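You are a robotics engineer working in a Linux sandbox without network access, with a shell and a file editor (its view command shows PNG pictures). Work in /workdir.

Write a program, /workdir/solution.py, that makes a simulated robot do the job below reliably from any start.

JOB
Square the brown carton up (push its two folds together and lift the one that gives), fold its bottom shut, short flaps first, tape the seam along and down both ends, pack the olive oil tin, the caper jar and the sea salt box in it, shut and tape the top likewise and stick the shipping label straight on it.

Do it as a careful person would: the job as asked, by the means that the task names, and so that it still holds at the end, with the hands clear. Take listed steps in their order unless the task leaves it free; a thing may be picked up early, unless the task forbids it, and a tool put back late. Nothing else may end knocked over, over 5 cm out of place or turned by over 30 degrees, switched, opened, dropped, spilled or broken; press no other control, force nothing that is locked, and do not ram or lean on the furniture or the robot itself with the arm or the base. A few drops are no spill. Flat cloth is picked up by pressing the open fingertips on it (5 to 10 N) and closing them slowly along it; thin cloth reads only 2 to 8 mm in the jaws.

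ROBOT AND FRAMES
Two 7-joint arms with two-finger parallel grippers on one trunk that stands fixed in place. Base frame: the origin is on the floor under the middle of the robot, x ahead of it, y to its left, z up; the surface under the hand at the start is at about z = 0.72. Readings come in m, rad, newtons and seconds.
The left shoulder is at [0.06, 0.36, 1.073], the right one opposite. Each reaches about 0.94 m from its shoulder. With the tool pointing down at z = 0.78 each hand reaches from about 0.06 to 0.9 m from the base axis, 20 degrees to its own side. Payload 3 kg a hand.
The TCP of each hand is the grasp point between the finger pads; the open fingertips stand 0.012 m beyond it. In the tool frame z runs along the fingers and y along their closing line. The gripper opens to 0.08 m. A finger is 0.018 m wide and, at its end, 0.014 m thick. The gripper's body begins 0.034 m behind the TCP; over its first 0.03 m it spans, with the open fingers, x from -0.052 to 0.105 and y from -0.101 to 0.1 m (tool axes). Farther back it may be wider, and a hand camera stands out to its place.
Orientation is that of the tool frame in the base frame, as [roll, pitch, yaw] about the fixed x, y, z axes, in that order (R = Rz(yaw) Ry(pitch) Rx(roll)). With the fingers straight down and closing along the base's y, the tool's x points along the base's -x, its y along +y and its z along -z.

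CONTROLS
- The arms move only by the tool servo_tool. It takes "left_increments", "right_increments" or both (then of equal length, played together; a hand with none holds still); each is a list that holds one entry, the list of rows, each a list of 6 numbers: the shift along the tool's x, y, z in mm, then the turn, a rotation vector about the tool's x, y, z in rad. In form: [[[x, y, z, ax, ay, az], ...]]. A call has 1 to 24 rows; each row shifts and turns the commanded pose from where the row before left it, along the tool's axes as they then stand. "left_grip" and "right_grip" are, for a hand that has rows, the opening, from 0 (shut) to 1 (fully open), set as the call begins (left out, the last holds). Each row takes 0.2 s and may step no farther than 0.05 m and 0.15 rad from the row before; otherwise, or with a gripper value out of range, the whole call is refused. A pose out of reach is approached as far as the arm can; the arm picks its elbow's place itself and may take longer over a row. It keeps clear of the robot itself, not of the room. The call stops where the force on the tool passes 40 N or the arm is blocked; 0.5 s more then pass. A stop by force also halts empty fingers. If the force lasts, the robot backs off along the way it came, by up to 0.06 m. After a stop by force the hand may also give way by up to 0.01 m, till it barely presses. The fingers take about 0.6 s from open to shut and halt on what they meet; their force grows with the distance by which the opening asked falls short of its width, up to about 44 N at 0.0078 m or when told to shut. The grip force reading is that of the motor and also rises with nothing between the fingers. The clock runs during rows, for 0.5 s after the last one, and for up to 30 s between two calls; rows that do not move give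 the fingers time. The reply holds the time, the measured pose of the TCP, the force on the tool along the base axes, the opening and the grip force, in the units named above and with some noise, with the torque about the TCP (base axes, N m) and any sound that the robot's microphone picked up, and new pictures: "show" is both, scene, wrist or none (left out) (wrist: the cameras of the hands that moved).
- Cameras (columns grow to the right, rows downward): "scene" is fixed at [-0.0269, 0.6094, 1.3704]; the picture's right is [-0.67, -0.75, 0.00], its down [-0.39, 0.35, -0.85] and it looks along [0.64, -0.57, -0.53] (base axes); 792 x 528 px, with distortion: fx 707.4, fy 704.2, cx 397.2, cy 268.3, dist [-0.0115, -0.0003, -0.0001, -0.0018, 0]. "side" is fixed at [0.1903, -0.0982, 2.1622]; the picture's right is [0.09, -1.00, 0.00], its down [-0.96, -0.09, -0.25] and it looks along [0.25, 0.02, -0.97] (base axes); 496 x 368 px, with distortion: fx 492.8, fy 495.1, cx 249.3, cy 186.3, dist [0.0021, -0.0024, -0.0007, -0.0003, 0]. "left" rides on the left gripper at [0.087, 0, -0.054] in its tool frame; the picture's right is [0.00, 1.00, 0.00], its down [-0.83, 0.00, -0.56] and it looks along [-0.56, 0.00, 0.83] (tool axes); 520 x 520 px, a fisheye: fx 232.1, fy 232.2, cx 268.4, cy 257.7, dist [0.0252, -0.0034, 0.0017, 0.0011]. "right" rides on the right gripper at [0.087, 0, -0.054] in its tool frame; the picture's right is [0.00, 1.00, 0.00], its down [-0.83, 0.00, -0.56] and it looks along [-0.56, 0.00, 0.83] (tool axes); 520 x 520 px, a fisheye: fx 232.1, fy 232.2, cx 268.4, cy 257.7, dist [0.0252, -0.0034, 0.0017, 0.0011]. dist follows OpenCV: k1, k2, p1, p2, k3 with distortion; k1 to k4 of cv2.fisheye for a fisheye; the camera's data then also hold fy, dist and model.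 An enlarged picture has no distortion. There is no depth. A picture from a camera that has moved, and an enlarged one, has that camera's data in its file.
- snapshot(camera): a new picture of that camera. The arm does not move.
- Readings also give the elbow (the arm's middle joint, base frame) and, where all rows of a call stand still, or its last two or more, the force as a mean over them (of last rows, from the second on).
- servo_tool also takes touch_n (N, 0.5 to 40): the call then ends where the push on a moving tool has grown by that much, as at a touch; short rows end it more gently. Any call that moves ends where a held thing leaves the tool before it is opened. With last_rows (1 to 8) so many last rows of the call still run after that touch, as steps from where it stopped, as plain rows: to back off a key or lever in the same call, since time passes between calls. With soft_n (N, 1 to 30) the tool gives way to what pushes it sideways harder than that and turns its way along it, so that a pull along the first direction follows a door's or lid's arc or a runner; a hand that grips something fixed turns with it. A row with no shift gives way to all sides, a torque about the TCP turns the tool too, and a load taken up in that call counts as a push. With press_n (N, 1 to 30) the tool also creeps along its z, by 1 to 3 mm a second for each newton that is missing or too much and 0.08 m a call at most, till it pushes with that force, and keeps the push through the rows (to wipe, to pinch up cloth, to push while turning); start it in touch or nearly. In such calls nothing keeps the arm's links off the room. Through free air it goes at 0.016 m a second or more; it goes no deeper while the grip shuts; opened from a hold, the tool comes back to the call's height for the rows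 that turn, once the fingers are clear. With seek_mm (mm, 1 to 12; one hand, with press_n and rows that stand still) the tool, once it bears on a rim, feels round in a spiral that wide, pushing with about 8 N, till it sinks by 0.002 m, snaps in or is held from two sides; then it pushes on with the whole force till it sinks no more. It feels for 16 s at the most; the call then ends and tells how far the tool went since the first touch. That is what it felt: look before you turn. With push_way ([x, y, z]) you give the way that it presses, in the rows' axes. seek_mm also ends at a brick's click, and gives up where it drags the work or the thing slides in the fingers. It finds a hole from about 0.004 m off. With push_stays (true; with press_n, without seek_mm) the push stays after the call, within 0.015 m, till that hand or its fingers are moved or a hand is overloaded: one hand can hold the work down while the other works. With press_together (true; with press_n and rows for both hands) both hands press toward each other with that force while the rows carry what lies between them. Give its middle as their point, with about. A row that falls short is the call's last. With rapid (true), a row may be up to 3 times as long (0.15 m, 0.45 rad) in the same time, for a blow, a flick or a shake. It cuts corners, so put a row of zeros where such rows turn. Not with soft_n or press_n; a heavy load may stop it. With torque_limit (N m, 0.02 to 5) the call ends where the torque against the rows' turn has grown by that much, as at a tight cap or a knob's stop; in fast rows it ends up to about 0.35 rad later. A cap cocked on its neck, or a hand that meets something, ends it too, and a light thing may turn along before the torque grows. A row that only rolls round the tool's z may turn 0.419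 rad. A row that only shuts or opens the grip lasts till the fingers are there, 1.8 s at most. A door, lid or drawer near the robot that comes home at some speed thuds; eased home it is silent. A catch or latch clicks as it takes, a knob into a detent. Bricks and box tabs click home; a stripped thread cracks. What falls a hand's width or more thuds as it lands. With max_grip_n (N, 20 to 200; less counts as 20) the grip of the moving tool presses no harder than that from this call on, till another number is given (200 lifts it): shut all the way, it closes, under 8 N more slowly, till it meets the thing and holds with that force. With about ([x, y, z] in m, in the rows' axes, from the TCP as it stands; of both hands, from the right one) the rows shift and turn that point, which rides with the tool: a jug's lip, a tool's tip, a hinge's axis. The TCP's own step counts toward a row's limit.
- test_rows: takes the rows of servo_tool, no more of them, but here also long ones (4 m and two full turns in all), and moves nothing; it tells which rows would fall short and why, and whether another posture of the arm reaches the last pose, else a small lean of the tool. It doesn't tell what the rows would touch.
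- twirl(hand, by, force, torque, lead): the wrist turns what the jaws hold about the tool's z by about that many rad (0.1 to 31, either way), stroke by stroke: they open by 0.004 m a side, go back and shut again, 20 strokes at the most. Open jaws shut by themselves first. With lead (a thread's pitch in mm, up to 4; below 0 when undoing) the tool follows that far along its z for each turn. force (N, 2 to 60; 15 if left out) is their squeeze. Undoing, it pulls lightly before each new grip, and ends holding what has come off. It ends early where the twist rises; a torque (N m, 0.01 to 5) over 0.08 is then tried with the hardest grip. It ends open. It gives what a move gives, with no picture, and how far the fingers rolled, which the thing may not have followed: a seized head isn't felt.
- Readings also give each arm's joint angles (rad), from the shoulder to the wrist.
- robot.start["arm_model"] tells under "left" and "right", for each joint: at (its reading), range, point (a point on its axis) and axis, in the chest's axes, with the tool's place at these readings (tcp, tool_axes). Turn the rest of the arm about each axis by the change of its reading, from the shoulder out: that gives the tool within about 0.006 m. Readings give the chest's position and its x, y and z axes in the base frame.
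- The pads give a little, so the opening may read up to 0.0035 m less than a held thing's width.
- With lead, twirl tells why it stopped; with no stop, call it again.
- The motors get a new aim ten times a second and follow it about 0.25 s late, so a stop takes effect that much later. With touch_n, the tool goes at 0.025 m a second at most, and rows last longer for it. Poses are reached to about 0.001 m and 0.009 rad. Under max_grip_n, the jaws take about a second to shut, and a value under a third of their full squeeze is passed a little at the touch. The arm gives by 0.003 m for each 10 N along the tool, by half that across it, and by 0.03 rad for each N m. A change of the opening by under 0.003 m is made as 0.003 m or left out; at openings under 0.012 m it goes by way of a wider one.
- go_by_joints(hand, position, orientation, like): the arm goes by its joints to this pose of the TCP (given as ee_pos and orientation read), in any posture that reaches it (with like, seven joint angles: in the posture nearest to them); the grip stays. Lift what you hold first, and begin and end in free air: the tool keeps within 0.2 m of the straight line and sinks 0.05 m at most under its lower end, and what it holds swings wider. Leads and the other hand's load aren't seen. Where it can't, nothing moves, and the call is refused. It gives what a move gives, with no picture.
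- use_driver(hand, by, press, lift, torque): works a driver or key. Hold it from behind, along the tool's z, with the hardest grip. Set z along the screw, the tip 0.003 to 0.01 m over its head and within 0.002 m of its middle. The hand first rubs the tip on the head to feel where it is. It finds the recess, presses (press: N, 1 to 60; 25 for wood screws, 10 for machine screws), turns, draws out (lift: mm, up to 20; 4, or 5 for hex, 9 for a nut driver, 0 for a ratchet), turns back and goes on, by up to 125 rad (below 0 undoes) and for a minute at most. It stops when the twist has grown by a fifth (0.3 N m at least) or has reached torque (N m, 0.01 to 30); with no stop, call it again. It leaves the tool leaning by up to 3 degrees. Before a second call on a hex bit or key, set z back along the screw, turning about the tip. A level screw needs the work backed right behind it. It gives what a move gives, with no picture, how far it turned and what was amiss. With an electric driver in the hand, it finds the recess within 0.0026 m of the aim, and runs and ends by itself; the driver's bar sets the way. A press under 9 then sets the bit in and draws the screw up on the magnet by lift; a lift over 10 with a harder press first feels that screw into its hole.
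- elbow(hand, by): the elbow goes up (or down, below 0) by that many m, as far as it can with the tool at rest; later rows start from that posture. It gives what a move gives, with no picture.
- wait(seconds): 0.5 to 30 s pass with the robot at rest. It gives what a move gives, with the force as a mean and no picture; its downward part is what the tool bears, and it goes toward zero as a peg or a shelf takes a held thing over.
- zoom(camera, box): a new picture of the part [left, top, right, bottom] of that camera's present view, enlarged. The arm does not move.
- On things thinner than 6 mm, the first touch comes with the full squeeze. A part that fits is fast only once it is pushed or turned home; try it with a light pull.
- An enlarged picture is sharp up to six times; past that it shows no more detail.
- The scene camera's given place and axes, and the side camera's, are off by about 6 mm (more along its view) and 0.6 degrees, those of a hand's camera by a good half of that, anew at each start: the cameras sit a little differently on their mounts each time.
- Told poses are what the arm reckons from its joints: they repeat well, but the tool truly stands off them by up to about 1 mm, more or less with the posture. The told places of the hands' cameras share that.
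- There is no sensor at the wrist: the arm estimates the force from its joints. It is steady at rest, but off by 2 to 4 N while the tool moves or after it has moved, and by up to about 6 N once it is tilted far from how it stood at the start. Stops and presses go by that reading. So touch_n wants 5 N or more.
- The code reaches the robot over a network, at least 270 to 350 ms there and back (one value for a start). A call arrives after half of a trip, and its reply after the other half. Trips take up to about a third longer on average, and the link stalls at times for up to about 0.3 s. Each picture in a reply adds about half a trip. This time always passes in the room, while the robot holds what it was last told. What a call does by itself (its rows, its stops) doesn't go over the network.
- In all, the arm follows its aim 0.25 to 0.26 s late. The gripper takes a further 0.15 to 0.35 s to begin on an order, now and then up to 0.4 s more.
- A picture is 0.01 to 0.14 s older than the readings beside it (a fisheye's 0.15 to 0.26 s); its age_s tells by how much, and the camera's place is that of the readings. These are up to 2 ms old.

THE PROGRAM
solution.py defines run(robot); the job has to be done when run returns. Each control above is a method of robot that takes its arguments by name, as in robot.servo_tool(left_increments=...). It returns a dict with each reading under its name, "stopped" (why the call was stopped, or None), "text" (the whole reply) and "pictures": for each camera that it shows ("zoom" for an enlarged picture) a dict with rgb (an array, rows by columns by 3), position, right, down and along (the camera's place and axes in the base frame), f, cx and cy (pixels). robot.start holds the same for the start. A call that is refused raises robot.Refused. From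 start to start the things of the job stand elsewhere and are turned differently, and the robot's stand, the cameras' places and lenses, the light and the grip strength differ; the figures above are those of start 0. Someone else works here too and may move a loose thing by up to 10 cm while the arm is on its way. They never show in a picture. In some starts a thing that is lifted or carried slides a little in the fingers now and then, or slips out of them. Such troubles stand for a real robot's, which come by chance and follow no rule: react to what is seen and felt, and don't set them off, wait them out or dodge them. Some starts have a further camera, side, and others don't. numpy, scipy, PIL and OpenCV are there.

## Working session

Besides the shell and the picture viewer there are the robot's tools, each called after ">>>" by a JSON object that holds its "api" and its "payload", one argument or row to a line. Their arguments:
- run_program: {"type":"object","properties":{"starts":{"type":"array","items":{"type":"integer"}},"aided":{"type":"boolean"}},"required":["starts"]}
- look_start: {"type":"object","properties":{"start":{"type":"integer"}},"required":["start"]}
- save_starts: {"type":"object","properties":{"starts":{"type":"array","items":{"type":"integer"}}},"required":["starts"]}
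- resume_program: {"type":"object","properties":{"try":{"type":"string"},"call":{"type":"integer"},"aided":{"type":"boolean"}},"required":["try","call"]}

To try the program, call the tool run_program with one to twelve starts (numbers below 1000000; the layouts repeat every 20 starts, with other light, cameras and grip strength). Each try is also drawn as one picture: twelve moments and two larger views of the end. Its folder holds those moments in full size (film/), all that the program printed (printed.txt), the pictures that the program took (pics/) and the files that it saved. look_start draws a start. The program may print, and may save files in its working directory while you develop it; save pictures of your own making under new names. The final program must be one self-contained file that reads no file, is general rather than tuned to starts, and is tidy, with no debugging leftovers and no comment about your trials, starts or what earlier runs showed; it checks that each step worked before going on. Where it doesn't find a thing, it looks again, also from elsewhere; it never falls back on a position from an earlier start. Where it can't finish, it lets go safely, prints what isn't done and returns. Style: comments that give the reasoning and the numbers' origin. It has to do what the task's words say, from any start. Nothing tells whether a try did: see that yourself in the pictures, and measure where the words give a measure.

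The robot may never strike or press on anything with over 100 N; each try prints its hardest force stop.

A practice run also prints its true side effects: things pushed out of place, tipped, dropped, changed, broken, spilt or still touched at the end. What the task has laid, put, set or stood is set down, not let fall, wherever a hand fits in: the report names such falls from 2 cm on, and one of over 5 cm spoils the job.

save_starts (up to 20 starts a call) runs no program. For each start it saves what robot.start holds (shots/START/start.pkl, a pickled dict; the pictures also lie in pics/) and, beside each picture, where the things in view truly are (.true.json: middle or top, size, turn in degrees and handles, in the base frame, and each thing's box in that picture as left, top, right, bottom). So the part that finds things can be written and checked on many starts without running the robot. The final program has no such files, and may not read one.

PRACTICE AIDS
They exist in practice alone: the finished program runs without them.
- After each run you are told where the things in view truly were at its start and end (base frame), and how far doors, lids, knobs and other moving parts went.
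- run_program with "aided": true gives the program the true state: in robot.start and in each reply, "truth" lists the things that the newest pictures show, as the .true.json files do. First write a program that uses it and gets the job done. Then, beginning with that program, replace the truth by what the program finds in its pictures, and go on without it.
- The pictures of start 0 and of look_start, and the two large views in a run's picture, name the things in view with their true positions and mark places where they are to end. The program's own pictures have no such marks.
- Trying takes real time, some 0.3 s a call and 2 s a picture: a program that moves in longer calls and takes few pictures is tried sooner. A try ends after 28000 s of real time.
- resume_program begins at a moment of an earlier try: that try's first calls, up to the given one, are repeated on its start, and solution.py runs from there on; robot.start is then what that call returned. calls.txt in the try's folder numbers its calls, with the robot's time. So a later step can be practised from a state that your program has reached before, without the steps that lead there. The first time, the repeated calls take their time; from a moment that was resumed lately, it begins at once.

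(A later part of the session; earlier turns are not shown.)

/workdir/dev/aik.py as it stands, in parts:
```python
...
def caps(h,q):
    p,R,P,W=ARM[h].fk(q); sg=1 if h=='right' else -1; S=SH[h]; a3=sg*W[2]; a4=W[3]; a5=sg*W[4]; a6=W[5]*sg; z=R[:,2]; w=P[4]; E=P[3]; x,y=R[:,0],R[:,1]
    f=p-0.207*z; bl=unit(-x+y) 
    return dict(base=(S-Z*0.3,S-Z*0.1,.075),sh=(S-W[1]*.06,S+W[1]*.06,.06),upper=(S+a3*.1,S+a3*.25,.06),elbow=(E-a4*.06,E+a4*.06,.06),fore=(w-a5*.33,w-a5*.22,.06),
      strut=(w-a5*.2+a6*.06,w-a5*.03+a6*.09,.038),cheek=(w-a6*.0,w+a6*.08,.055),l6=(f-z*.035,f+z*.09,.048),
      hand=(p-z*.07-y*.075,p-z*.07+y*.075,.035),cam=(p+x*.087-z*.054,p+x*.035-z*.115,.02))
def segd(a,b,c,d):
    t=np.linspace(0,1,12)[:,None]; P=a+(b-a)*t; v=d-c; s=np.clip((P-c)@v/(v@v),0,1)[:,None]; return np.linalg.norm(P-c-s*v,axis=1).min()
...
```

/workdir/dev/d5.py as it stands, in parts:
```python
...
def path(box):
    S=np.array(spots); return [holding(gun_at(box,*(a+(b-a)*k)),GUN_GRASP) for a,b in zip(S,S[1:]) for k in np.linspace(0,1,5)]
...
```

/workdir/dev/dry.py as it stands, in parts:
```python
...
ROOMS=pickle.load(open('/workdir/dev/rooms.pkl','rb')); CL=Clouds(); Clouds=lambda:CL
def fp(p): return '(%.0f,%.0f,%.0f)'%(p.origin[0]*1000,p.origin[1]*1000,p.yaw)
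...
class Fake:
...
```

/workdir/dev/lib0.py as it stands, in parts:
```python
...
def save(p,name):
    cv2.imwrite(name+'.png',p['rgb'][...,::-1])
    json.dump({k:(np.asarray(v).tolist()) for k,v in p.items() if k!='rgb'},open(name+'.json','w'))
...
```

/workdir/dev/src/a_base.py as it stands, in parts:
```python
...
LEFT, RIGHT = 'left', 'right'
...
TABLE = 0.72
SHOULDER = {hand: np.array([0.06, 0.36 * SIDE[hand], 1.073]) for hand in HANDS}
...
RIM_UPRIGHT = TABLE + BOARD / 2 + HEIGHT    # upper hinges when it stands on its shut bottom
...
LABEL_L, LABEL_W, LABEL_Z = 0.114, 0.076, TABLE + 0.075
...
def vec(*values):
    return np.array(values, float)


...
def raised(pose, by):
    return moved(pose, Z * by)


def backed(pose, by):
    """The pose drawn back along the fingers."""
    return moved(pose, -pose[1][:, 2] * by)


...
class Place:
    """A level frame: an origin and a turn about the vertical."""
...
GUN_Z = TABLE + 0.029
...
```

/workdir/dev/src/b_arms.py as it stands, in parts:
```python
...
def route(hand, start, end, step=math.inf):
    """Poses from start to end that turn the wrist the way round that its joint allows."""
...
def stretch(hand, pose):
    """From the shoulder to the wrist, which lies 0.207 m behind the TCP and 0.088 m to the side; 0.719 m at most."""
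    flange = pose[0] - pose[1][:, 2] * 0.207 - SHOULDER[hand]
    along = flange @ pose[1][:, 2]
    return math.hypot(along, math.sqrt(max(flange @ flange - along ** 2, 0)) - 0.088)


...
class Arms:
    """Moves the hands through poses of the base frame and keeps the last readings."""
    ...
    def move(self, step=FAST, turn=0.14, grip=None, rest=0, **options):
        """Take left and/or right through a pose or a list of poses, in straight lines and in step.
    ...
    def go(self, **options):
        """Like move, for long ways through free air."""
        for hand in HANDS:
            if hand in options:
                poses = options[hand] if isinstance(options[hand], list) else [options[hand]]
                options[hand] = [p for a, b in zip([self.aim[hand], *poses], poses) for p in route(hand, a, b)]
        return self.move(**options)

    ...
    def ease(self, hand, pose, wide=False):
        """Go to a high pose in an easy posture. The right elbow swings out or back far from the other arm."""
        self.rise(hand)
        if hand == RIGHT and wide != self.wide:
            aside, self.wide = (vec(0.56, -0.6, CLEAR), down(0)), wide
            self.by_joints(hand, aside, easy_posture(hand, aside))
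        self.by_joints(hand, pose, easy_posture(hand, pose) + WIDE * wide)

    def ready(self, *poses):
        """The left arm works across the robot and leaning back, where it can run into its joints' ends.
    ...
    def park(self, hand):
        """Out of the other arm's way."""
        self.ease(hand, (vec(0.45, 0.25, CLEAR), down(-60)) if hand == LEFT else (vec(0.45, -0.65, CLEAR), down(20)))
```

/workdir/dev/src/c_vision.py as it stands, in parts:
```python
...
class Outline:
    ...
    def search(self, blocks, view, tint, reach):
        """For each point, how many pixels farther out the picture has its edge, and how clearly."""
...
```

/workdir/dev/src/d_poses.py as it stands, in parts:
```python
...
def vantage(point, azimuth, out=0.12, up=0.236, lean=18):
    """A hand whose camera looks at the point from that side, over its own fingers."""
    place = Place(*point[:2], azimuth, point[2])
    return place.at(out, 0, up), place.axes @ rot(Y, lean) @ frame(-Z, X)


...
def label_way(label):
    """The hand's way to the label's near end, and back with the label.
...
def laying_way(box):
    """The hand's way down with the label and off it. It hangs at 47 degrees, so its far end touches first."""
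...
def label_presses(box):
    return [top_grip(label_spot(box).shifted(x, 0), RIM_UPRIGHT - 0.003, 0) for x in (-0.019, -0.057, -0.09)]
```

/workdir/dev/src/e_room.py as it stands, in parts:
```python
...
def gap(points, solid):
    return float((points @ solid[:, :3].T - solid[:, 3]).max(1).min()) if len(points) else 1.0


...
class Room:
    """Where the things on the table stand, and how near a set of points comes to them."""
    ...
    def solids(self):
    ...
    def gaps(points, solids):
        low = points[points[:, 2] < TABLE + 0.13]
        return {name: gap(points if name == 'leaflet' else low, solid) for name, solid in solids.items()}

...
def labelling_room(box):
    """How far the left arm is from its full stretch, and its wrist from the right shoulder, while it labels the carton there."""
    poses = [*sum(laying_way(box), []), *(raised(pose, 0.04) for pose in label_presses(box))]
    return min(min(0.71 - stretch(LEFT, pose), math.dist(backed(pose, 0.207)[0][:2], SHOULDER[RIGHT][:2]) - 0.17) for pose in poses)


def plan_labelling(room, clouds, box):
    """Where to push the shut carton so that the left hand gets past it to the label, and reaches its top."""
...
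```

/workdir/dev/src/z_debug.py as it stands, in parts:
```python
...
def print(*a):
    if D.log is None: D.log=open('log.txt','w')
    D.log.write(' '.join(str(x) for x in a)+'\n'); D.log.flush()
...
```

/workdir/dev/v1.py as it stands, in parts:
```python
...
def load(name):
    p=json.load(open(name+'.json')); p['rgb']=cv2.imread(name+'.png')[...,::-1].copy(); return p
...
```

```bash
cd /workdir/dev; ./G 79 116 109 | tail -60; tail -30 ../runs/079_start116/log.txt; tail -32 ../runs/079_start109/log.txt
```

```text
shutting and taping the bottom: stopped in row 5 (right hand): the held thing left the tool; the commanded pose is now the measured one
  TROUBLE2 #170 shut_and_tape:2210 roll_tape:2411 roll_tape:2161 go:416 move:405
  #209 moved red tape gun (502,-576,749)->(555,-565,749) yaw4.0 tilt0
  #231 servo the right upper arm leant on something, up to 7 N
  gun after handle (-11.0,-0.5,0.3) centre (90.0,17.2,0.6) ff21 o22.0
  tape (1.000,0.066,0.010) v253l
shutting and taping the bottom: the tape covers 100% of the seam and runs 10 mm down one end
  TROUBLE3 #254 shut_and_tape:2218
  tape (1.000,0.066,0.066) v322l
[7] #348
  #372 moved caper jar (372,-34,753)->(371,13,753) yaw122.0 tilt0
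[9] #398
  #421 moved olive oil tin (466,73,740)->(460,-183,746) yaw-139.0 tilt3
[10] #422
  #446 moved caper jar (371,13,753)->(391,-245,760) yaw59.0 tilt0
[11] #447
  #469 moved sea salt box (663,35,740)->(450,-195,786) yaw42.0 tilt3
[14] #504
  #527 moved olive oil tin (460,-182,746)->(451,-192,746) yaw-140.0 tilt3
  #527 moved caper jar (391,-244,760)->(385,-258,760) yaw57.0 tilt0
  #527 moved sea salt box (450,-195,786)->(440,-204,786) yaw42.0 tilt3
  tape (1.000,0.072,0.072) v576l
[15] #577
  find_label bel None
  label None true (232.5,-125.9,-27.8) -43 tilt 0
  #594 moved olive oil tin (451,-192,746)->(455,-298,746) yaw175.0 tilt3
  #594 moved caper jar (385,-258,760)->(362,-299,760) yaw12.0 tilt0
  #594 moved sea salt box (440,-205,786)->(438,-300,786) yaw-3.0 tilt3
  #614 servo left hand out of reach, approached as far as the arm can: row 3 (row 3: the arm would meet the other arm; short by 0.006 m and 0.0 rad)
sticking the label on: a pose was out of reach
  TROUBLE4 #614 stick_label:2257 lay_label:2248 move:405
  label ('(3.3,37.6)', 0.2) true (2.9,36.4,2.1) -0 tilt 0
DONE t1478
== 079_start116
[5] #85
  gun lifted handle (-15.8,-0.0,-1.1) centre (84.7,17.8,-1.0) ff37 o22.0
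  gun after handle (-15.5,0.0,-1.4) centre (84.6,17.4,-0.5) ff37 o22.1
  tape (1.000,0.066,0.066) v153l
[9] #212
  #237 moved olive oil tin (398,-17,740)->(498,-281,747) yaw35.0 tilt0
[10] #238
  #261 moved caper jar (521,-54,753)->(416,-337,760) yaw-120.0 tilt0
[11] #262
  #284 moved sea salt box (545,41,740)->(480,-294,787) yaw33.0 tilt0
[14] #318
  #341 moved olive oil tin (497,-281,747)->(488,-293,747) yaw36.0 tilt0
  #341 moved caper jar (415,-337,760)->(407,-350,760) yaw-120.0 tilt0
  #341 moved sea salt box (479,-294,787)->(470,-307,787) yaw34.0 tilt0
  tape (1.000,0.072,0.072) v390l
[15] #391
  find_label bel None
  label None true (292.5,76.3,-27.8) -54 tilt 0
  #408 moved olive oil tin (490,-293,747)->(473,-269,747) yaw36.0 tilt0
  #408 moved caper jar (408,-350,760)->(391,-325,760) yaw-120.0 tilt0
  #408 moved sea salt box (471,-307,787)->(455,-282,787) yaw34.0 tilt0
  #426 servo left hand out of reach, approached as far as the arm can: row 14 (row 14: the arm would meet the other arm; short by 0.019 m and 0.07 rad)
sticking the label on: a pose was out of reach
  TROUBLE1 #426 stick_label:2257 lay_label:2244 go:416 move:405
FAILED #481 Trouble('sticking the label on failed 4 times')
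run:2432 do:1545
sticking the label on: a pose was out of reach
  TROUBLE3 #460 stick_label:2257 lay_label:2244 go:416 move:405 
  #464 servo left hand out of reach, approached as far as the arm can: row 4 (row 4: the arm would meet the other arm; short by 0.01 m and 0.0 rad)
  #469 see (450,-286,34.0) d(0,-0) (-1,0,5,18,4) a0.54 e(0.3,-0.7,0.3)max1.0 dyaw-0.0 kbf=90 ktf=90 fbf=90 ftf=90 lbf=90 ltf=90 lw=89 rtf=90
  #469 see (463,-281,-55.3) d(13,5) (1,6,2,0,-21) a0.22 e(22.6,10.5,0.3)max48.4 dyaw0.7 kbf=90 ktf=90 fbf=90 ftf=90 lbf=90 ltf=90 lw=89 rtf=90
  #469 see (450,-286,34.0) d(15,-0) (-1,0,5,0,4) a0.50 e(0.1,-0.8,0.3)max1.0 dyaw-0.0 kbf=90 ktf=90 fbf=90 ftf=90 lbf=90 ltf=90 lw=89 rtf=90
  #469 see (433,-279,107.8) d(-2,-8) (1,-0,4,11,-3) a0.13 e(-10.3,18.8,0.3)max49.3 dyaw-16.2 kbf=90 ktf=90 fbf=90 ftf=90 lbf=90 ltf=90 lw=89 rtf=90
  #469 see (450,-286,34.1) d(-0,0) (-1,19,-79,18,-79) a0.41 e(0.2,-0.6,0.3)max0.8 dyaw0.1 kbf=90 ktf=90 fbf=90 ftf=90 lbf=90 ltf=90 lw=89 rtf=90
  #469 see (361,-319,-0.9) d(1,-3) (-0,6,-77,-16,-77) a0.05 e(-23.9,-14.5,0.3)max51.7 dyaw-34.9 kbf=90 ktf=90 fbf=90 ftf=90 lbf=90 ltf=90 lw=89 rtf=90
  #469 see (449,-286,34.3) d(14,-0) (-1,18,-79,-3,-79) a0.34 e(-0.8,-0.9,0.3)max1.4 dyaw0.3 kbf=90 ktf=90 fbf=90 ftf=90 lbf=90 ltf=90 lw=89 rtf=90
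  #469 see (404,-276,123.7) d(-31,-20) (0,13,-77,8,-96) a0.23 e(3.3,-0.6,0.3)max55.6 dyaw-0.3 kbf=90 ktf=90 fbf=90 ftf=90 lbf=90 ltf=90 lw=89 rtf=90
  #469 see (450,-286,33.9) d(-0,-0) (-1,55,5,53,4) a0.61 e(0.1,-0.8,0.3)max1.0 dyaw-0.1 kbf=90 ktf=90 fbf=90 ftf=90 lbf=90 ltf=90 lw=89 rtf=90
  #469 see (442,-331,-54.9) d(-23,-15) (1,40,-43,66,17) a0.31 e(1.5,3.3,0.3)max54.2 dyaw1.1 kbf=90 ktf=90 fbf=90 ftf=90 lbf=90 ltf=90 lw=89 rtf=90
  #469 see (450,-286,33.9) d(-0,-0) (-1,55,5,59,4) a0.61 e(0.1,-0.7,0.3)max1.0 dyaw-0.1 kbf=90 ktf=90 fbf=90 ftf=90 lbf=90 ltf=90 lw=89 rtf=90
  #469 see (405,-276,123.6) d(-30,-20) (-0,15,18,67,-40) a0.29 e(4.5,-0.4,0.3)max56.4 dyaw-0.4 kbf=90 ktf=90 fbf=90 ftf=90 lbf=90 ltf=90 lw=89 rtf=90
  #469 see (450,-286,33.9) d(-0,0) (-1,74,38,78,67) a0.72 e(-0.1,-0.5,0.3)max0.8 dyaw-0.1 kbf=90 ktf=90 fbf=90 ftf=90 lbf=90 ltf=90 lw=89 rtf=90
  #469 see (442,-332,-55.4) d(-24,-16) (1,41,21,66,26) a0.25 e(1.0,2.6,0.3)max53.2 dyaw0.6 kbf=90 ktf=90 fbf=90 ftf=90 lbf=90 ltf=90 lw=89 rtf=90
  #469 see (450,-286,33.8) d(-0,0) (-1,75,37,77,67) a0.72 e(-0.1,-0.5,0.3)max0.9 dyaw-0.2 kbf=90 ktf=90 fbf=90 ftf=90 lbf=90 ltf=90 lw=89 rtf=90
  #469 see (404,-276,124.4) d(-16,-6) (0,40,18,67,28) a0.25 e(3.4,-0.8,0.3)max55.0 dyaw0.4 kbf=90 ktf=90 fbf=90 ftf=90 lbf=90 ltf=90 lw=89 rtf=90
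  #469 see (450,-286,33.9) d(-0,-0) (-1,90,90,90,90) a0.87 e(0.1,-0.6,0.3)max0.9 dyaw-0.1 kbf=90 ktf=90 fbf=90 ftf=90 lbf=90 ltf=90 lw=89 rtf=90
  #469 see (435,-267,2.9) d(-0,3) (0,90,90,90,90) a0.10 e(15.3,13.8,0.3)max76.9 dyaw-31.1 kbf=90 ktf=90 fbf=90 ftf=90 lbf=90 ltf=90 lw=89 rtf=90
  #469 see (450,-286,33.8) d(-0,-0) (-1,90,90,90,90) a0.88 e(0.1,-0.6,0.3)max0.9 dyaw-0.2 kbf=90 ktf=90 fbf=90 ftf=90 lbf=90 ltf=90 lw=89 rtf=90
  #469 see (448,-281,68.0) d(-2,-11) (-0,90,90,90,90) a0.11 e(14.0,-9.4,0.3)max58.6 dyaw34.0 kbf=90 ktf=90 fbf=90 ftf=90 lbf=90 ltf=90 lw=89 rtf=90
  #473 see (450,-286,33.7) d(-0,-0) (-1,90,90,90,90) a0.83 e(-0.1,-0.7,0.3)max1.1 dyaw-0.3 kbf=90 ktf=90 fbf=90 ftf=90 lbf=90 ltf=90 lw=89 rtf=90
  #476 servo left hand out of reach, approached as far as the arm can: row 13 (row 13: the arm would meet the other arm; short by 0.007 m and 0.052 rad)
sticking the label on: a pose was out of reach
  TROUBLE4 #476 stick_label:2257 lay_label:2244 go:416 move:405 
  #480 servo left hand out of reach, approached as far as the arm can: row 4 (row 4: the arm would meet the other arm; short by 0.01 m and 0.0 rad)
FAILED #481 Trouble('sticking the label on failed 4 times')
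run:2432 do:1545 
  #614 servo left hand out of reach, approached as far as the arm can: row 3 (row 3: the arm would meet the other arm; short by 0.006 m and 0.0 rad)
sticking the label on: a pose was out of reach
  TROUBLE4 #614 stick_label:2257 lay_label:2248 move:405 
  #618 servo left hand out of reach, approached as far as the arm can: row 1 (row 1: the arm would meet the other arm; short by 0.01 m and 0.0 rad)
  #619 servo left hand out of reach, approached as far as the arm can: row 1 (row 1: the arm would meet the other arm; short by 0.037 m and 0.0 rad)
  #620 servo left hand out of reach, approached as far as the arm can: row 1 (row 1: the arm would meet the other arm; short by 0.039 m and 0.0 rad)
  #625 see (430,-301,-1.7) d(-1,0) (-1,-1,12,-1,13) a0.54 e(-0.0,0.9,0.3)max1.6 dyaw0.3 kbf=90 ktf=90 fbf=90 ftf=90 lbf=90 ltf=90 lw=89 rtf=90
  #625 see (462,-336,-91.6) d(31,-4) (1,-1,25,-30,-14) a0.21 e(15.5,-5.8,0.3)max75.3 dyaw0.4 kbf=90 ktf=90 fbf=90 ftf=90 lbf=90 ltf=90 lw=89 rtf=90
  #625 see (430,-301,-1.7) d(28,-15) (-1,27,1,-5,13) a0.50 e(-0.1,1.1,0.3)max1.8 dyaw0.3 kbf=90 ktf=90 fbf=90 ftf=90 lbf=90 ltf=90 lw=89 rtf=90
  #625 see (404,-266,84.5) d(-27,5) (-3,0,20,-17,-9) a0.20 e(-9.9,8.9,0.3)max71.2 dyaw-3.5 kbf=90 ktf=90 fbf=90 ftf=90 lbf=90 ltf=90 lw=89 rtf=90
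  #625 see (430,-302,-2.1) d(-1,-1) (-1,-1,-78,-1,-76) a0.37 e(-0.1,0.1,0.3)max0.8 dyaw-0.1 kbf=90 ktf=90 fbf=90 ftf=90 lbf=90 ltf=90 lw=89 rtf=90
  #625 see (446,-334,-91.9) d(15,-3) (0,-1,-77,-30,-60) a0.20 e(-1.0,-4.8,0.3)max68.6 dyaw0.1 kbf=90 ktf=90 fbf=90 ftf=90 lbf=90 ltf=90 lw=89 rtf=90
  #625 see (430,-302,-2.1) d(-2,-1) (-1,-1,-78,-1,-76) a0.37 e(-0.1,0.1,0.3)max0.8 dyaw-0.1 kbf=90 ktf=90 fbf=90 ftf=90 lbf=90 ltf=90 lw=89 rtf=90
  #625 see (404,-266,86.5) d(-27,5) (-2,0,-77,-17,-79) a0.17 e(-9.5,9.0,0.3)max71.9 dyaw-1.5 kbf=90 ktf=90 fbf=90 ftf=90 lbf=90 ltf=90 lw=89 rtf=90
  #625 see (430,-301,-1.7) d(-2,-0) (-1,54,12,66,13) a0.55 e(-0.1,0.9,0.3)max1.6 dyaw0.3 kbf=90 ktf=90 fbf=90 ftf=90 lbf=90 ltf=90 lw=89 rtf=90
  #625 see (463,-337,-91.4) d(32,-6) (0,56,25,57,-14) a0.20 e(15.7,-7.6,0.3)max76.7 dyaw0.6 kbf=90 ktf=90 fbf=90 ftf=90 lbf=90 ltf=90 lw=89 rtf=90
  #625 see (430,-301,-1.7) d(13,0) (-1,59,12,37,13) a0.55 e(-0.2,0.9,0.3)max1.7 dyaw0.3 kbf=90 ktf=90 fbf=90 ftf=90 lbf=90 ltf=90 lw=89 rtf=90
  #625 see (403,-267,85.4) d(-28,5) (-2,47,3,63,-10) a0.23 e(-11.0,8.2,0.3)max72.1 dyaw-2.6 kbf=90 ktf=90 fbf=90 ftf=90 lbf=90 ltf=90 lw=89 rtf=90
  #625 see (430,-301,-1.8) d(-2,0) (-1,69,28,66,31) a0.56 e(-0.2,1.3,0.3)max1.9 dyaw0.2 kbf=90 ktf=90 fbf=90 ftf=90 lbf=90 ltf=90 lw=89 rtf=90
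  #625 see (462,-337,-91.9) d(30,-6) (0,56,37,65,19) a0.23 e(14.8,-7.5,0.3)max75.7 dyaw0.1 kbf=90 ktf=90 fbf=90 ftf=90 lbf=90 ltf=90 lw=89 rtf=90
  #625 see (429,-301,-1.7) d(28,-14) (-1,66,13,35,30) a0.55 e(-0.4,1.4,0.3)max2.2 dyaw0.3 kbf=90 ktf=90 fbf=90 ftf=90 lbf=90 ltf=90 lw=89 rtf=90
  #625 see (442,-284,21.0) d(10,3) (2,66,31,62,29) a0.09 e(11.9,18.6,0.3)max60.7 dyaw23.0 kbf=90 ktf=90 fbf=90 ftf=90 lbf=90 ltf=90 lw=89 rtf=90
  #625 see (430,-301,-1.8) d(-2,0) (-1,90,90,90,90) a0.75 e(-0.1,1.0,0.3)max1.5 dyaw0.2 kbf=90 ktf=90 fbf=90 ftf=90 lbf=90 ltf=90 lw=89 rtf=90
  #625 see (433,-290,-34.8) d(2,-4) (-0,90,90,90,90) a0.06 e(3.4,12.0,0.3)max73.3 dyaw-32.8 kbf=90 ktf=90 fbf=90 ftf=90 lbf=90 ltf=90 lw=89 rtf=90
  #625 see (430,-301,-1.8) d(13,0) (-1,90,90,90,90) a0.75 e(-0.2,1.0,0.3)max1.6 dyaw0.2 kbf=90 ktf=90 fbf=90 ftf=90 lbf=90 ltf=90 lw=89 rtf=90
  #625 see (435,-285,13.7) d(4,1) (3,90,90,90,90) a0.17 e(5.4,17.3,0.3)max46.2 dyaw15.7 kbf=90 ktf=90 fbf=90 ftf=90 lbf=90 ltf=90 lw=89 rtf=90
  #629 see (430,-301,-1.9) d(0,0) (-1,90,90,90,90) a0.76 e(-0.0,1.0,0.3)max1.6 dyaw0.1 kbf=90 ktf=90 fbf=90 ftf=90 lbf=90 ltf=90 lw=89 rtf=90
  #634 see (430,-301,-1.9) d(0,-0) (-1,90,90,90,90) a0.77 e(0.1,1.0,0.3)max1.5 dyaw0.1 kbf=90 ktf=90 fbf=90 ftf=90 lbf=90 ltf=90 lw=89 rtf=90
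  label ('(3.3,37.6)', 0.2) true (2.9,36.4,2.1) -0 tilt 0
  #652 see (430,-301,-1.8) d(0,-0) (-1,90,90,90,90) a0.77 e(0.2,1.0,0.3)max1.7 dyaw0.2 kbf=90 ktf=90 fbf=90 ftf=90 lbf=90 ltf=90 lw=89 rtf=90
  label ('(3.3,37.5)', 0.2) true (2.9,36.4,2.1) -0 tilt 0
DONE t1478
```

```bash
cd /workdir/dev; grep -h -B2 -A3 "plan_labelling" ../runs/079_start{116,109}/log.txt | cut -c1-110 | head -20; ./Q 79 116 420 427 L | cut -c1-150; ./Q 79 116 426 426 R;  ./Q 79 109 612 614 L; ./Q 79 109 614 614 R; cat aik.py | head -70
```

```text
  find_label bel None 
  label None true (292.5,76.3,-27.8) -54 tilt 0
  plan_labelling (450,-285,34.1)  0.6s
  hover v399l (0.1,-0.0) 0.1 a0.80 b0.04
  #408 moved olive oil tin (490,-293,747)->(473,-269,747) yaw36.0 tilt0
  #408 moved caper jar (408,-350,760)->(391,-325,760) yaw-120.0 tilt0
--
  find_label bel None 
  label None true (232.5,-125.9,-27.8) -43 tilt 0
  plan_labelling (434,-301,-2.1)  0.5s
  hover v585l (0.5,-0.3) 0.2 a0.77 b0.05
  #594 moved olive oil tin (451,-192,746)->(455,-298,746) yaw175.0 tilt3
  #594 moved caper jar (385,-258,760)->(362,-299,760) yaw12.0 tilt0
420 997 servo (583,-54,808) F(3,-2,2) o40.0 q(0.45,0.68,0.24,1.93,-2.47,0.53,1.01)
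421 1000 servo (620,-67,814) F(4,-2,2) o40.0 q(0.44,0.75,0.23,1.78,-2.42,0.46,0.92)
422 1002 servo (621,-67,816) F(3,-1,5) o0.3 q(0.44,0.74,0.23,1.78,-2.42,0.46,0.92)
423 1008 servo (556,-43,892) F(3,-1,2) o0.3 q(0.43,0.43,0.26,2.08,-2.34,0.45,0.92)
424 1011 servo (545,-40,945) F(2,-1,1) o0.3 q(0.43,0.30,0.25,2.14,-2.22,0.39,0.82)
425 1012 go_by (545,-40,944) F(2,-1,1) o0.3 q(0.43,0.30,0.25,2.14,-2.22,0.39,0.82)
426 1016 servo (423,-251,940) F(2,0,1) o0.3 q(1.00,0.82,0.36,1.33,-1.15,1.52,0.63)
426 1016 servo (451,-650,1100) F(-1,2,-0) o79.9 q(-0.60,-0.20,-0.04,2.22,-0.01,1.12,-0.98)
612 1418 servo (396,-262,852) F(-2,0,-0) o12.5 q(1.19,0.69,-0.04,1.71,-0.93,0.67,0.28)
613 1422 servo (365,-260,851) F(-0,-0,-1) o12.5 q(1.22,0.67,-0.03,1.75,-0.93,0.69,0.32)
614 1423 servo (353,-260,863) F(0,-1,-1) o12.5 q(1.23,0.63,-0.02,1.78,-0.92,0.71,0.33)
614 1423 servo (450,-650,1100) F(-1,2,-1) o79.9 q(-0.59,-0.20,-0.05,2.22,-0.01,1.13,-0.98)
"""analytic IK (all postures) + capsule model, physical Franka conventions inside; q in reading conventions outside"""
from kin import *
print=builtins.print
SH={'right':A(0.06,-0.36,1.073),'left':A(0.06,0.36,1.073)}
def nrm(v): return v/np.linalg.norm(v,axis=-1,keepdims=True)
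def dot(a,b): return (a*b).sum(-1)
def ang(a,b,ax): return np.arctan2(dot(np.cross(a,b),ax),dot(a,b))
LIM=ARM['right'].lim
L1=np.hypot(.316,.0825); L2=np.hypot(.384,.0825); B1=np.arctan2(.0825,.316); B2=np.arctan2(.0825,.384)
def sols(h,p,R,n=90):
    sg=1 if h=='right' else -1; lim=ARM[h].lim
    q7=np.linspace(lim[6,0],lim[6,1],n); z=R[:,2]; S=SH[h]
    th=-sg*q7
    x6=(-R[:,0])*np.cos(th)[:,None]+np.cross(z,-R[:,0])*np.sin(th)[:,None]   # from wrist point to flange axis
    Pw=p-0.207*z-0.088*x6; a6=np.cross(x6,z)
    d=np.linalg.norm(Pw-S,axis=1); u=(Pw-S)/d[:,None]
    with np.errstate(invalid='ignore'):
        gw=np.arccos((d*d+L2*L2-L1*L1)/(2*d*L2)); gs=np.arccos((d*d+L1*L1-L2*L2)/(2*d*L1))
        g=gw+B2; up_=u-a6*dot(u,a6)[:,None]; m=np.linalg.norm(up_,axis=1); up_/=m[:,None]; e=np.arccos(np.cos(g)/m)
    out=[]
    for s in (1,-1):
        a5=up_*np.cos(e)[:,None]+s*np.cross(a6,up_)*np.sin(e)[:,None]
        v=-nrm(a5-u*dot(a5,u)[:,None]); a4=np.cross(v,u)
        t=gs+B1; a3=u*np.cos(t)[:,None]+v*np.sin(t)[:,None]; El=S+L1*(u*np.cos(gs)[:,None]+v*np.sin(gs)[:,None])
        q4=t+g; q6=ang(a5,np.broadcast_to(z,a5.shape),a6); q6=(q6+1.8)%(2*np.pi)-1.8; q5=ang(a4,a6,a5)
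        for s2 in (1,-1):
            q2=s2*np.arccos(a3[:,2]); q1=np.arctan2(s2*a3[:,1],s2*a3[:,0]); a2=np.c_[-np.sin(q1),np.cos(q1),0*q1]; q3=ang(a2,a4,a3)
            q=np.c_[sg*q1,q2,sg*q3,q4,sg*q5,q6,q7]; out.append(np.c_[q,El])
    o=np.vstack(out); o=o[~np.isnan(o).any(1)]
    mg=np.minimum(o[:,:7]-lim[:,0],lim[:,1]-o[:,:7]).min(1)
    return o[mg>0,:7],o[mg>0,7:],mg[mg>0]
def caps(h,q):
    p,R,P,W=ARM[h].fk(q); sg=1 if h=='right' else -1; S=SH[h]; a3=sg*W[2]; a4=W[3]; a5=sg*W[4]; a6=W[5]*sg; z=R[:,2]; w=P[4]; E=P[3]; x,y=R[:,0],R[:,1]
    f=p-0.207*z; bl=unit(-x+y) 
    return dict(base=(S-Z*0.3,S-Z*0.1,.075),sh=(S-W[1]*.06,S+W[1]*.06,.06),upper=(S+a3*.1,S+a3*.25,.06),elbow=(E-a4*.06,E+a4*.06,.06),fore=(w-a5*.33,w-a5*.22,.06),
      strut=(w-a5*.2+a6*.06,w-a5*.03+a6*.09,.038),cheek=(w-a6*.0,w+a6*.08,.055),l6=(f-z*.035,f+z*.09,.048),
      hand=(p-z*.07-y*.075,p-z*.07+y*.075,.035),cam=(p+x*.087-z*.054,p+x*.035-z*.115,.02))
def segd(a,b,c,d):
    t=np.linspace(0,1,12)[:,None]; P=a+(b-a)*t; v=d-c; s=np.clip((P-c)@v/(v@v),0,1)[:,None]; return np.linalg.norm(P-c-s*v,axis=1).min()
def gap(ql,qr):
    Lc,Rc=caps('left',ql),caps('right',qr)
    return min((segd(*a[:2],*b[:2])-a[2]-b[2],i+'/'+j) for i,a in Lc.items() for j,b in Rc.items())
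def selfgap(h,q):
    c=caps(h,q); return min((segd(*c[i][:2],*c[j][:2])-c[i][2]-c[j][2],i+'/'+j) for i in ('cheek','l6','hand','cam') for j in ('base','sh','upper'))
def best(h,p,R):
    q,E,m=sols(h,p,R)
    if not len(q): return None,-1
    i=np.argmax(E[:,2]+np.minimum(m,0.25)*0.5-0.002*np.abs(q[:,[0,2,4]]).sum(1)); return q[i],m[i]
if __name__=='__main__':
    for h in ARM:
        a=ARM[h]; p,R=a.fk(a.at)[:2]; q,E,m=sols(h,p,R,400); i=np.abs(q-a.at).sum(1).argmin(); print(q[i],a.at,len(q))
        q0=np.array([.3,.5,.4,2.2,.9,1.3,-.5]); p,R=a.fk(q0)[:2]; q,E,m=sols(h,p,R,400); i=np.abs(q-q0).sum(1).argmin(); print(q[i])
```

```bash
cd /workdir/dev; cat > /tmp/t.py <<'E'
import sys; sys.path.insert(0,'/workdir/dev')
from dry import *
for ql,qr in (((1.00,0.82,0.36,1.33,-1.15,1.52,0.63),(-0.60,-0.20,-0.04,2.22,-0.01,1.12,-0.98)),((1.23,0.63,-0.02,1.78,-0.92,0.71,0.33),(-0.59,-0.20,-0.05,2.22,-0.01,1.13,-0.98))):
    L,R=aik.caps('left',np.array(ql)),aik.caps('right',np.array(qr))
    print(sorted((round(aik.segd(*a[:2],*b[:2])-a[2]-b[2],3),i+'/'+j) for i,a in L.items() for j,b in R.items())[:5])
    print({k:(np.round(v[0],3).tolist(),np.round(v[1],3).tolist()) for k,v in L.items() if k in('l6','cheek','strut')}, {k:(np.round(v[0],3).tolist(),np.round(v[1],3).tolist()) for k,v in R.items() if k in('sh','upper','fore')})
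E
python /tmp/t.py; grep -h "meet the other" ../runs/0[67]*/log.txt | wc -l;  grep "meet the other" ../runs/07*/log.txt | cut -c1-150 | awk '!s[$1]++'
```

```text
[(np.float64(0.03), 'cheek/sh'), (np.float64(0.054), 'strut/sh'), (np.float64(0.062), 'l6/sh'), (np.float64(0.086), 'cheek/base'), (np.float64(0.107), 'l6/base')]
{'strut': ([0.203, -0.071, 1.169], [0.205, -0.208, 1.064]), 'cheek': ([0.274, -0.257, 1.108], [0.217, -0.236, 1.056]), 'l6': ([0.259, -0.348, 1.087], [0.346, -0.298, 1.012])} {'sh': ([0.026, -0.41, 1.073], [0.094, -0.31, 1.073]), 'upper': ([0.044, -0.349, 1.171], [0.019, -0.332, 1.318]), 'fore': ([0.141, -0.424, 1.45], [0.22, -0.482, 1.402])}
[(np.float64(0.025), 'l6/sh'), (np.float64(0.083), 'l6/base'), (np.float64(0.09), 'cheek/sh'), (np.float64(0.106), 'hand/base'), (np.float64(0.114), 'strut/sh')]
{'strut': ([0.165, -0.029, 1.166], [0.183, -0.125, 1.023]), 'cheek': ([0.26, -0.175, 1.049], [0.198, -0.147, 1.006]), 'l6': ([0.214, -0.257, 1.062], [0.285, -0.259, 0.959])} {'sh': ([0.027, -0.41, 1.073], [0.093, -0.31, 1.073]), 'upper': ([0.043, -0.349, 1.171], [0.019, -0.332, 1.318]), 'fore': ([0.14, -0.424, 1.45], [0.22, -0.483, 1.402])}
118
../runs/070_start11/log.txt:  #58 test_ left hand would fall short: row 1, 2, 3, 4, 5, 6, 7, 8, 9, 10 (row 1: the arm would meet the other arm; short 
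../runs/070_start13/log.txt:  #58 test_ left hand would fall short: row 1, 2, 3 (row 1: the arm would meet the other arm; short by 0.009 m and 0.07 ra
../runs/070_start3/log.txt:  #79 test_ left hand would fall short: row 1, 2, 3, 4, 5, 6, 7 (row 1: the arm would meet the other arm; short by 0.028 m 
../runs/070_start7/log.txt:  #44 test_ left hand would fall short: row 1, 2 (row 1: the arm would meet the other arm; short by 0.032 m and 0.279 rad; 
../runs/070_start9/log.txt:  #78 test_ left hand would fall short: row 1, 2, 3, 4, 5 (row 1: the arm would meet the other arm; short by 0.083 m and 0.
../runs/074_start0/log.txt:  #327 servo left hand out of reach, approached as far as the arm can: row 7 (row 7: the arm would meet the other arm; shor
../runs/074_start11/log.txt:  #58 test_ left hand would fall short: row 7 (row 7: the arm would meet the other arm; short by 0.012 m and 0.087 rad; an
../runs/074_start14/log.txt:  #380 servo left hand out of reach, approached as far as the arm can: row 12 (row 12: the arm would meet the other arm; s
../runs/074_start3/log.txt:  #351 servo left hand out of reach, approached as far as the arm can: row 10 (row 10: the arm would meet the other arm; sh
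../runs/074_start7/log.txt:  #341 servo left hand out of reach, approached as far as the arm can: row 12 (row 12: the arm would meet the other arm; sh
../runs/074_start8/log.txt:  #396 servo left hand out of reach, approached as far as the arm can: row 6 (row 6: the arm would meet the other arm; shor
../runs/074_start9/log.txt:  #351 servo left hand out of reach, approached as far as the arm can: row 10 (row 10: the arm would meet the other arm; sh
../runs/076_start12/log.txt:  #187 servo left hand out of reach, approached as far as the arm can: row 1 (row 1: the arm would meet the other arm; sho
../runs/076_start14/log.txt:  #184 servo left hand out of reach, approached as far as the arm can: row 23 (row 23: the arm would meet the other arm; s
../runs/076_start15/log.txt:  #495 servo left hand out of reach, approached as far as the arm can: row 23 (row 23: the arm would meet the other arm; s
../runs/076_start8/log.txt:  #507 servo left hand out of reach, approached as far as the arm can: row 1 (row 1: the arm would meet the other arm; shor
../runs/079_start109/log.txt:  #614 servo left hand out of reach, approached as far as the arm can: row 3 (row 3: the arm would meet the other arm; sh
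../runs/079_start116/log.txt:  #182 test_ left hand would fall short: row 7, 8, 9, 10, 11, 12, 13, 14, 15, 16 (row 7: the arm would meet the other arm
```

```bash
cd /workdir/dev; cat > d6.py <<'E'
from dry import *
QR=np.array((-0.60,-0.20,-0.04,2.22,-0.01,1.12,-0.98))
def one(k):
    rng=np.random.default_rng(k); r=ROOMS[k%20]
    box=Place(rng.uniform(.40,.52),rng.uniform(-.33,-.12),rng.uniform(-25,48),RIM_UPRIGHT); label=Place(*r['label'],LABEL_Z)
    poses=[*sum(laying_way(box), []), *(raised(pose, 0.04) for pose in label_presses(box))]
    if max(stretch(LEFT,p) for p in poses)>0.7: return None
    robot=Fake(); a=Arms(robot); a.park(RIGHT); a.ease(LEFT,vantage(vec(*label.origin[:2],TABLE),140,0.06,0.24,0))
    fetch,pull=label_way(label); gaps=[]
    a.ready(raised(fetch[0], 0.15), *fetch, *pull, *sum(laying_way(box), []))
    a.go(left=[raised(fetch[0], 0.15), *fetch,*pull])
    for p in [*route(LEFT,a.aim[LEFT],poses[0],0.04),*sum(laying_way(box), [])]:
        a.move(left=p); gaps.append(aik.gap(robot.q[LEFT],QR)[0])
    return (*box.numbers,min(gaps))
with Pool(2) as p: R=[x for x in p.map(one,range(400)) if x]
np.save('/tmp/d6.npy',np.array(R))
E
time python d6.py; cat > /tmp/t.py <<'E'
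import sys; sys.path.insert(0,'/workdir/dev')
from dry import *
R=np.load('/tmp/d6.npy')
for cy in (-.36,-.33,-.30,-.39):
  d=np.array([min(math.dist(backed(q, 0.207)[0][:2], (0.06,cy)) for q in sum(laying_way(Place(*r[:3],RIM_UPRIGHT)),[])) for r in R])
  print(cy,[(t,int((d>t).sum()),round(R[d>t,3].min(),3)) for t in (.19,.2,.21,.22,.23,.24,.25,.26)])
print(len(R),(R[:,3]>0.04).sum())
E
python /tmp/t.py | sed 's/np.float64//g'
```

```text
-0.36 [(0.19, 336, (-0.026)), (0.2, 319, (-0.017)), (0.21, 299, (-0.008)), (0.22, 276, (-0.008)), (0.23, 260, (-0.008)), (0.24, 236, (0.015)), (0.25, 208, (0.027)), (0.26, 177, (0.028))]
-0.33 [(0.19, 319, (-0.026)), (0.2, 297, (-0.026)), (0.21, 279, (-0.017)), (0.22, 259, (-0.008)), (0.23, 233, (-0.008)), (0.24, 197, (0.015)), (0.25, 172, (0.015)), (0.26, 145, (0.031))]
-0.3 [(0.19, 308, (-0.047)), (0.2, 287, (-0.047)), (0.21, 260, (-0.026)), (0.22, 237, (-0.017)), (0.23, 203, (-0.008)), (0.24, 175, (-0.008)), (0.25, 144, (0.015)), (0.26, 115, (0.027))]
-0.39 [(0.19, 349, (-0.024)), (0.2, 340, (-0.017)), (0.21, 324, (-0.009)), (0.22, 304, (-0.008)), (0.23, 286, (-0.008)), (0.24, 260, (0.015)), (0.25, 246, (0.015)), (0.26, 224, (0.028))]
370 260
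real	2m3.255s
user	3m53.822s
sys	0m0.435s
```

```bash
cd /workdir/dev; cat > /tmp/t.py <<'E'
import sys; sys.path.insert(0,'/workdir/dev')
from dry import *
R=np.load('/tmp/d6.npy')
d=np.array([min(math.dist(backed(q, 0.207)[0][:2], (0.06,-.36)) for q in sum(laying_way(Place(*r[:3],RIM_UPRIGHT)),[])) for r in R])
for i in np.argsort(d):
    if d[i]>0.215 and R[i,3]<0.04: print('%.3f'%d[i],(R[i]*(1000,1000,1,1000)).round().astype(int),end=' | ')
print()
for lo in np.arange(.18,.28,.01):
    m=(d>lo)&(d<lo+.01); print('%.2f'%lo,m.sum(),np.percentile(R[m,3]*1000,[0,25,50,75]).round())
E
python /tmp/t.py
```

```text
0.216 [ 417 -329  -18   39] | 0.216 [ 462 -279    7   39] | 0.216 [ 423 -150   33   32] | 0.216 [ 410 -275   -9   37] | 0.217 [ 429 -164   28   33] | 0.218 [ 406 -221    2   37] | 0.218 [ 411 -236    0   37] | 0.218 [ 475 -293   28   17] | 0.218 [ 455 -275   41   -8] | 0.221 [ 445 -182   28   40] | 0.221 [ 453 -211   41   20] | 0.223 [ 423 -160   23   37] | 0.223 [ 469 -249   35   33] | 0.228 [ 486 -294   26   35] | 0.228 [ 435 -140   43   22] | 0.229 [ 466 -271   41    5] | 0.229 [ 476 -267   35   16] | 0.230 [ 478 -247   33   28] | 0.231 [ 472 -274   39    7] | 0.231 [ 470 -219   38   27] | 0.233 [ 472 -217   22   37] | 0.234 [ 483 -268   34   -8] | 0.240 [ 482 -232   36   33] | 0.240 [ 495 -319   29   22] | 0.248 [ 508 -316   24   40] | 0.249 [ 472 -239   48   15] | 0.253 [ 488 -253   42   32] | 0.257 [ 484 -244   46   27] | 0.262 [ 509 -282   35   37] | 0.263 [ 439 -232   -8   28] | 0.265 [ 499 -264   42   37] | 0.292 [ 437 -156    1   31] | 
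0.18 17 [-47.  -1.   1.  11.]
0.19 17 [-26.   9.  14.  19.]
0.20 20 [-17.  16.  23.  31.]
0.21 23 [-8. 33. 37. 40.]
0.22 16 [ 5. 30. 40. 45.]
0.23 24 [-8. 46. 57. 60.]
0.24 28 [15. 61. 64. 67.]
0.25 31 [27. 69. 74. 78.]
0.26 24 [28. 60. 82. 87.]
0.27 22 [56. 90. 94. 97.]
0.28 25 [ 53. 104. 106. 109.]
```

```bash
cd /workdir/dev; cp -r src src_bak7; cat > d7.py <<'E'
from dry import *
def one(i):
    r=ROOMS[i]; room=Room(*r['edges']); room.gun=Place(*r['gun'],GUN_Z); room.label=Place(*r['label'],LABEL_Z); room.leaflet=r['leaflet']
    room.goods={n:Place(*p) for n,p in r['goods'].items()}
    def db(b): v=b.origin-SHOULDER[RIGHT]; return '%.0f/%.0f'%(np.hypot(*v[:2])*1000,math.degrees(math.atan2(v[1],v[0])))
    s=f'{i:2d} f{room.front*1000:.0f} lf{(room.leaflet or [0])[0]*1000:.0f} '
    for pl in (plan_bottom,plan_top):
        p=pl(room,CL)
        if not p.choice: s+=' NONE'; continue
        g=min((v,k) for k,v in room.gaps(p.points,room.solids()).items() if k not in p.blocking)
        s+=f' {fp(p.choice)} {db(p.choice)} c{p.cost:.1f} {"".join(n[-3] for n in p.blocking)} {g[1][-5:]}{g[0]*1000:.0f} |'
    if p.choice:
        box=Place(*(p.choice.numbers+(-.008,-.012,0)),RIM_UPRIGHT); room.goods={}
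        p=plan_labelling(room,CL,box); s+=' lab '+('stay' if p.choice is box else fp(p.choice)+' c%.1f'%p.cost if p.choice else 'NONE')+(' %.0f'%(labelling_room(p.choice)*1000) if p.choice else '')
    return s
with Pool(2) as p: print('\n'.join(p.map(one,range(20))))
E
python d7.py; grep -h "plan_bottom\|gun lifted\|upper arm" ../runs/079_start10{3,9}/log.txt | head; python d5.py | cut -c1-150 | head -12
```

```text
 0 f350 lf840  (460,-133,42) 460/30 c1.0  roll66 | (460,-133,42) 460/30 c2.4  label39 | lab stay 71
 1 f344 lf826  (472,-206,38) 440/20 c0.0  label54 | (445,-193,43) 420/24 c6.4  label10 | lab (484,-293,28) c1.9 43
 2 f390 lf856  (482,-177,38) 460/24 c3.1  roll68 | (482,-177,38) 460/24 c9.6  label21 | lab stay 73
 3 f344 lf842  (472,-206,38) 440/20 c0.0  r jar45 | (449,-203,42) 420/22 c11.0  r jar18 | lab (487,-304,27) c1.8 35
 4 f294 lf788  (452,-138,43) 450/30 c0.4  roll82 | (437,-133,46) 440/31 c4.3  label18 | lab (501,-215,46) c1.2 44
 5 f344 lf842  (472,-206,38) 440/20 c0.0  label66 | (454,-189,42) 430/23 c3.8  label18 | lab (493,-253,42) c1.2 27
 6 f350 lf842  (466,-144,41) 460/28 c0.9  label44 | (452,-138,43) 450/30 c3.7  label13 | lab stay 62
 7 f302 lf786  (472,-206,38) 440/20 c0.0  eeder51 | (493,-284,31) 440/10 c4.3  eeder15 | lab stay 29
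 8 f244 lf674  (473,-181,39) 450/24 c0.1  eeder39 | (420,-144,48) 420/31 c10.9  label6 | lab stay 35
 9 f300 lf794  (472,-206,38) 440/20 c0.0  label37 | (483,-285,32) 430/10 c9.0  eeder6 | lab (476,-307,2) c2.0 22
10 f244 lf722  (423,-129,48) 430/32 c1.0  label20 | (395,-107,52) 420/37 c7.0  label12 | lab (398,-199,8) c2.8 45
11 f296 lf772  (472,-206,38) 440/20 c0.0  label52 | (493,-284,31) 440/10 c2.8  eeder14 | lab stay 29
12 f250 lf714  (473,-181,39) 450/24 c0.1  eeder35 | (464,-185,40) 440/24 c10.3  eeder6 | lab stay 55
13 f340 lf820  (472,-206,38) 440/20 c0.0  label54 | (437,-133,46) 440/31 c4.5  eeder18 | lab (462,-261,16) c2.6 41
14 f250 lf670  (472,-206,38) 440/20 c0.0  label52 | (499,-222,34) 460/18 c7.2  eeder6 | lab stay 75
15 f404 lf882  (495,-210,35) 460/19 c2.5  label53 | (491,-199,36) 460/20 c9.5  eeder24 | lab (523,36,-9) c4.8 212
16 f300 lf776  (480,-228,36) 440/18 c0.1  r jar24 | (475,-298,33) 420/8 c7.8  eeder6 | lab stay 14
17 f302 lf776  (472,-206,38) 440/20 c0.0  r jar40 | (474,-287,34) 420/10 c5.4  roll17 | lab stay 21
18 f248 lf700  (472,-206,38) 440/20 c0.0  eeder37 | (483,-239,35) 440/16 c12.5  eeder6 | lab stay 59
19 f398 lf890  (505,-245,32) 460/14 c1.0  eeder54 | (487,-188,37) 460/22 c6.4  label13 | lab (505,-265,22) c1.5 56
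  plan_bottom (472,-206,38.4)  0.0s
  plan_bottom (472,-206,38.4)  0.0s
  gun lifted handle (-14.7,0.1,0.0) centre (85.3,17.2,-1.0) ff45 o21.9
  #225 servo the right upper arm leant on something, up to 10 N
  gun lifted handle (-15.9,0.2,-0.9) centre (84.1,17.2,-1.3) ff45 o21.9
  #281 servo the right upper arm leant on something, up to 11 N
  gun lifted handle (-15.1,-0.2,-1.4) centre (85.2,17.5,-1.3) ff45 o21.9
  plan_bottom (472,-206,38.4)  0.0s
  plan_bottom (472,-206,38.4)  0.0s
  plan_bottom (472,-206,38.4)  0.0s
[0.067 0.119 0.126] 079_start109 [452.0, -197.0, 38.7] dist 0.425 bear 22.6 True
[0.068 0.108 0.119] 079_start110 [420.0, -114.0, 48.1] dist 0.436 bear 34.3 False
[0.071 0.105 0.117] 077_start4 [442.0, -137.0, 42.9] dist 0.442 bear 30.3 False
[0.071 0.126 0.132] 079_start109 [455.0, -198.0, 39.3] dist 0.427 bear 22.3 True
[0.073 0.13  0.136] 079_start103 [458.0, -209.0, 38.5] dist 0.426 bear 20.8 True
[0.075 0.115 0.126] 079_start104 [444.0, -134.0, 44.5] dist 0.446 bear 30.5 False
[0.076 0.129 0.137] 079_start109 [464.0, -202.0, 38.4] dist 0.434 bear 21.4 False
[0.076 0.122 0.132] 077_start8 [464.0, -178.0, 39.5] dist 0.443 bear 24.3 False
[0.076 0.12  0.131] 079_start112 [466.0, -178.0, 39.0] dist 0.445 bear 24.1 False
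[0.077 0.131 0.138] 079_start107 [464.0, -204.0, 38.5] dist 0.433 bear 21.1 False
[0.077 0.136 0.141] 079_start103 [458.0, -211.0, 39.1] dist 0.425 bear 20.5 True
[0.078 0.133 0.14 ] 079_start114 [464.0, -202.0, 38.9] dist 0.434 bear 21.4 False
```

```bash
cd /workdir/dev; cat > /tmp/t.py <<'E'
import glob,re,math
for d in sorted(glob.glob('/workdir/runs/07[79]*')):
    st=0; out=[]; L=open(d+'/log.txt').read().split('\n'); box=None
    f=lambda b:'(%d,%d,%.0f)%d'%(*b,math.hypot(b[0]-60,b[1]+360))
    for l in L:
        m=re.search(r'see \((\d+),(-?\d+),([-\d.]+)\)',l)
        if m: box=[float(x) for x in m.groups()]
        m=re.search(r'plan_(bottom|top) \((\d+),(-?\d+),([-\d.]+)\)',l)
        if m and st in(4,7): plan=[float(x) for x in m.groups()[1:]]
        if l.startswith('['):
            st=int(l[1:].split(']')[0])
            if st in(5,14): out.append(' || P'+f(plan)+' S'+f(box))
        if 'gun lifted' in l: out.append('G'+f(box))
    print(d[18:],*out)
E
python /tmp/t.py
```

```text
start10  || P(425,-114,48)440 S(424,-114,48)439
start15  || P(495,-210,35)460 S(494,-209,34)459 G(496,-217,36)458
start19  || P(505,-245,32)459 S(502,-243,31)457 G(503,-233,31)460
start2  || P(477,-166,39)459 S(474,-163,39)458 G(478,-175,40)457
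start4  || P(452,-138,43)450 S(450,-137,43)449 G(442,-137,43)442
start8  || P(473,-181,39)450 S(472,-180,39)449 G(464,-178,40)443
start100  || P(460,-133,42)459 S(458,-132,42)458 G(457,-141,42)453  || P(452,-138,43)450 S(451,-137,45)450 G(446,-147,45)440 G(448,-147,45)442
start103  || P(472,-206,38)439 S(470,-205,38)438 G(458,-209,38)425 G(458,-211,39)424  || P(463,-209,40)430 S(462,-208,40)429 G(462,-215,39)427
start104  || P(452,-138,43)450 S(452,-137,44)450 G(444,-134,44)445
start107  || P(472,-206,38)439 S(471,-206,38)438 G(464,-204,38)433  || P(493,-284,31)439 S(492,-282,33)438 G(489,-288,33)435
start108  || P(473,-181,39)450 S(474,-180,40)451 G(472,-174,40)452  || P(418,-104,49)440 S(417,-104,50)439 G(413,-116,51)429
start109  || P(472,-206,38)439 S(471,-204,39)439 G(464,-202,38)433 G(452,-197,39)424 G(455,-198,39)426  || P(449,-203,42)419 S(444,-199,43)416 G(436,-210,43)404
start110  || P(425,-114,48)440 S(426,-114,48)440 G(420,-114,48)436  || P(397,-92,52)430 S(393,-94,53)426 G(395,-103,54)422
start111  || P(472,-206,38)439 S(471,-204,39)439 G(473,-215,41)437  || P(493,-284,31)439 S(492,-281,32)439 G(488,-289,33)433
start112  || P(473,-181,39)450 S(472,-180,39)449 G(466,-178,39)444
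start114  || P(472,-206,38)439 S(471,-204,39)439 G(464,-202,39)433  || P(489,-225,35)449 S(490,-222,36)451 G(481,-233,37)439 G(482,-233,37)440 G(483,-234,37)441 G(483,-235,37)441
start115  || P(495,-210,35)460 S(494,-209,34)459 G(502,-210,36)466  || P(491,-199,36)460 S(490,-198,36)459 G(489,-205,36)456
start116  || P(480,-228,36)440 S(478,-227,36)438 G(471,-224,37)432  || P(475,-298,33)419 S(475,-298,34)419 G(465,-310,34)408
```

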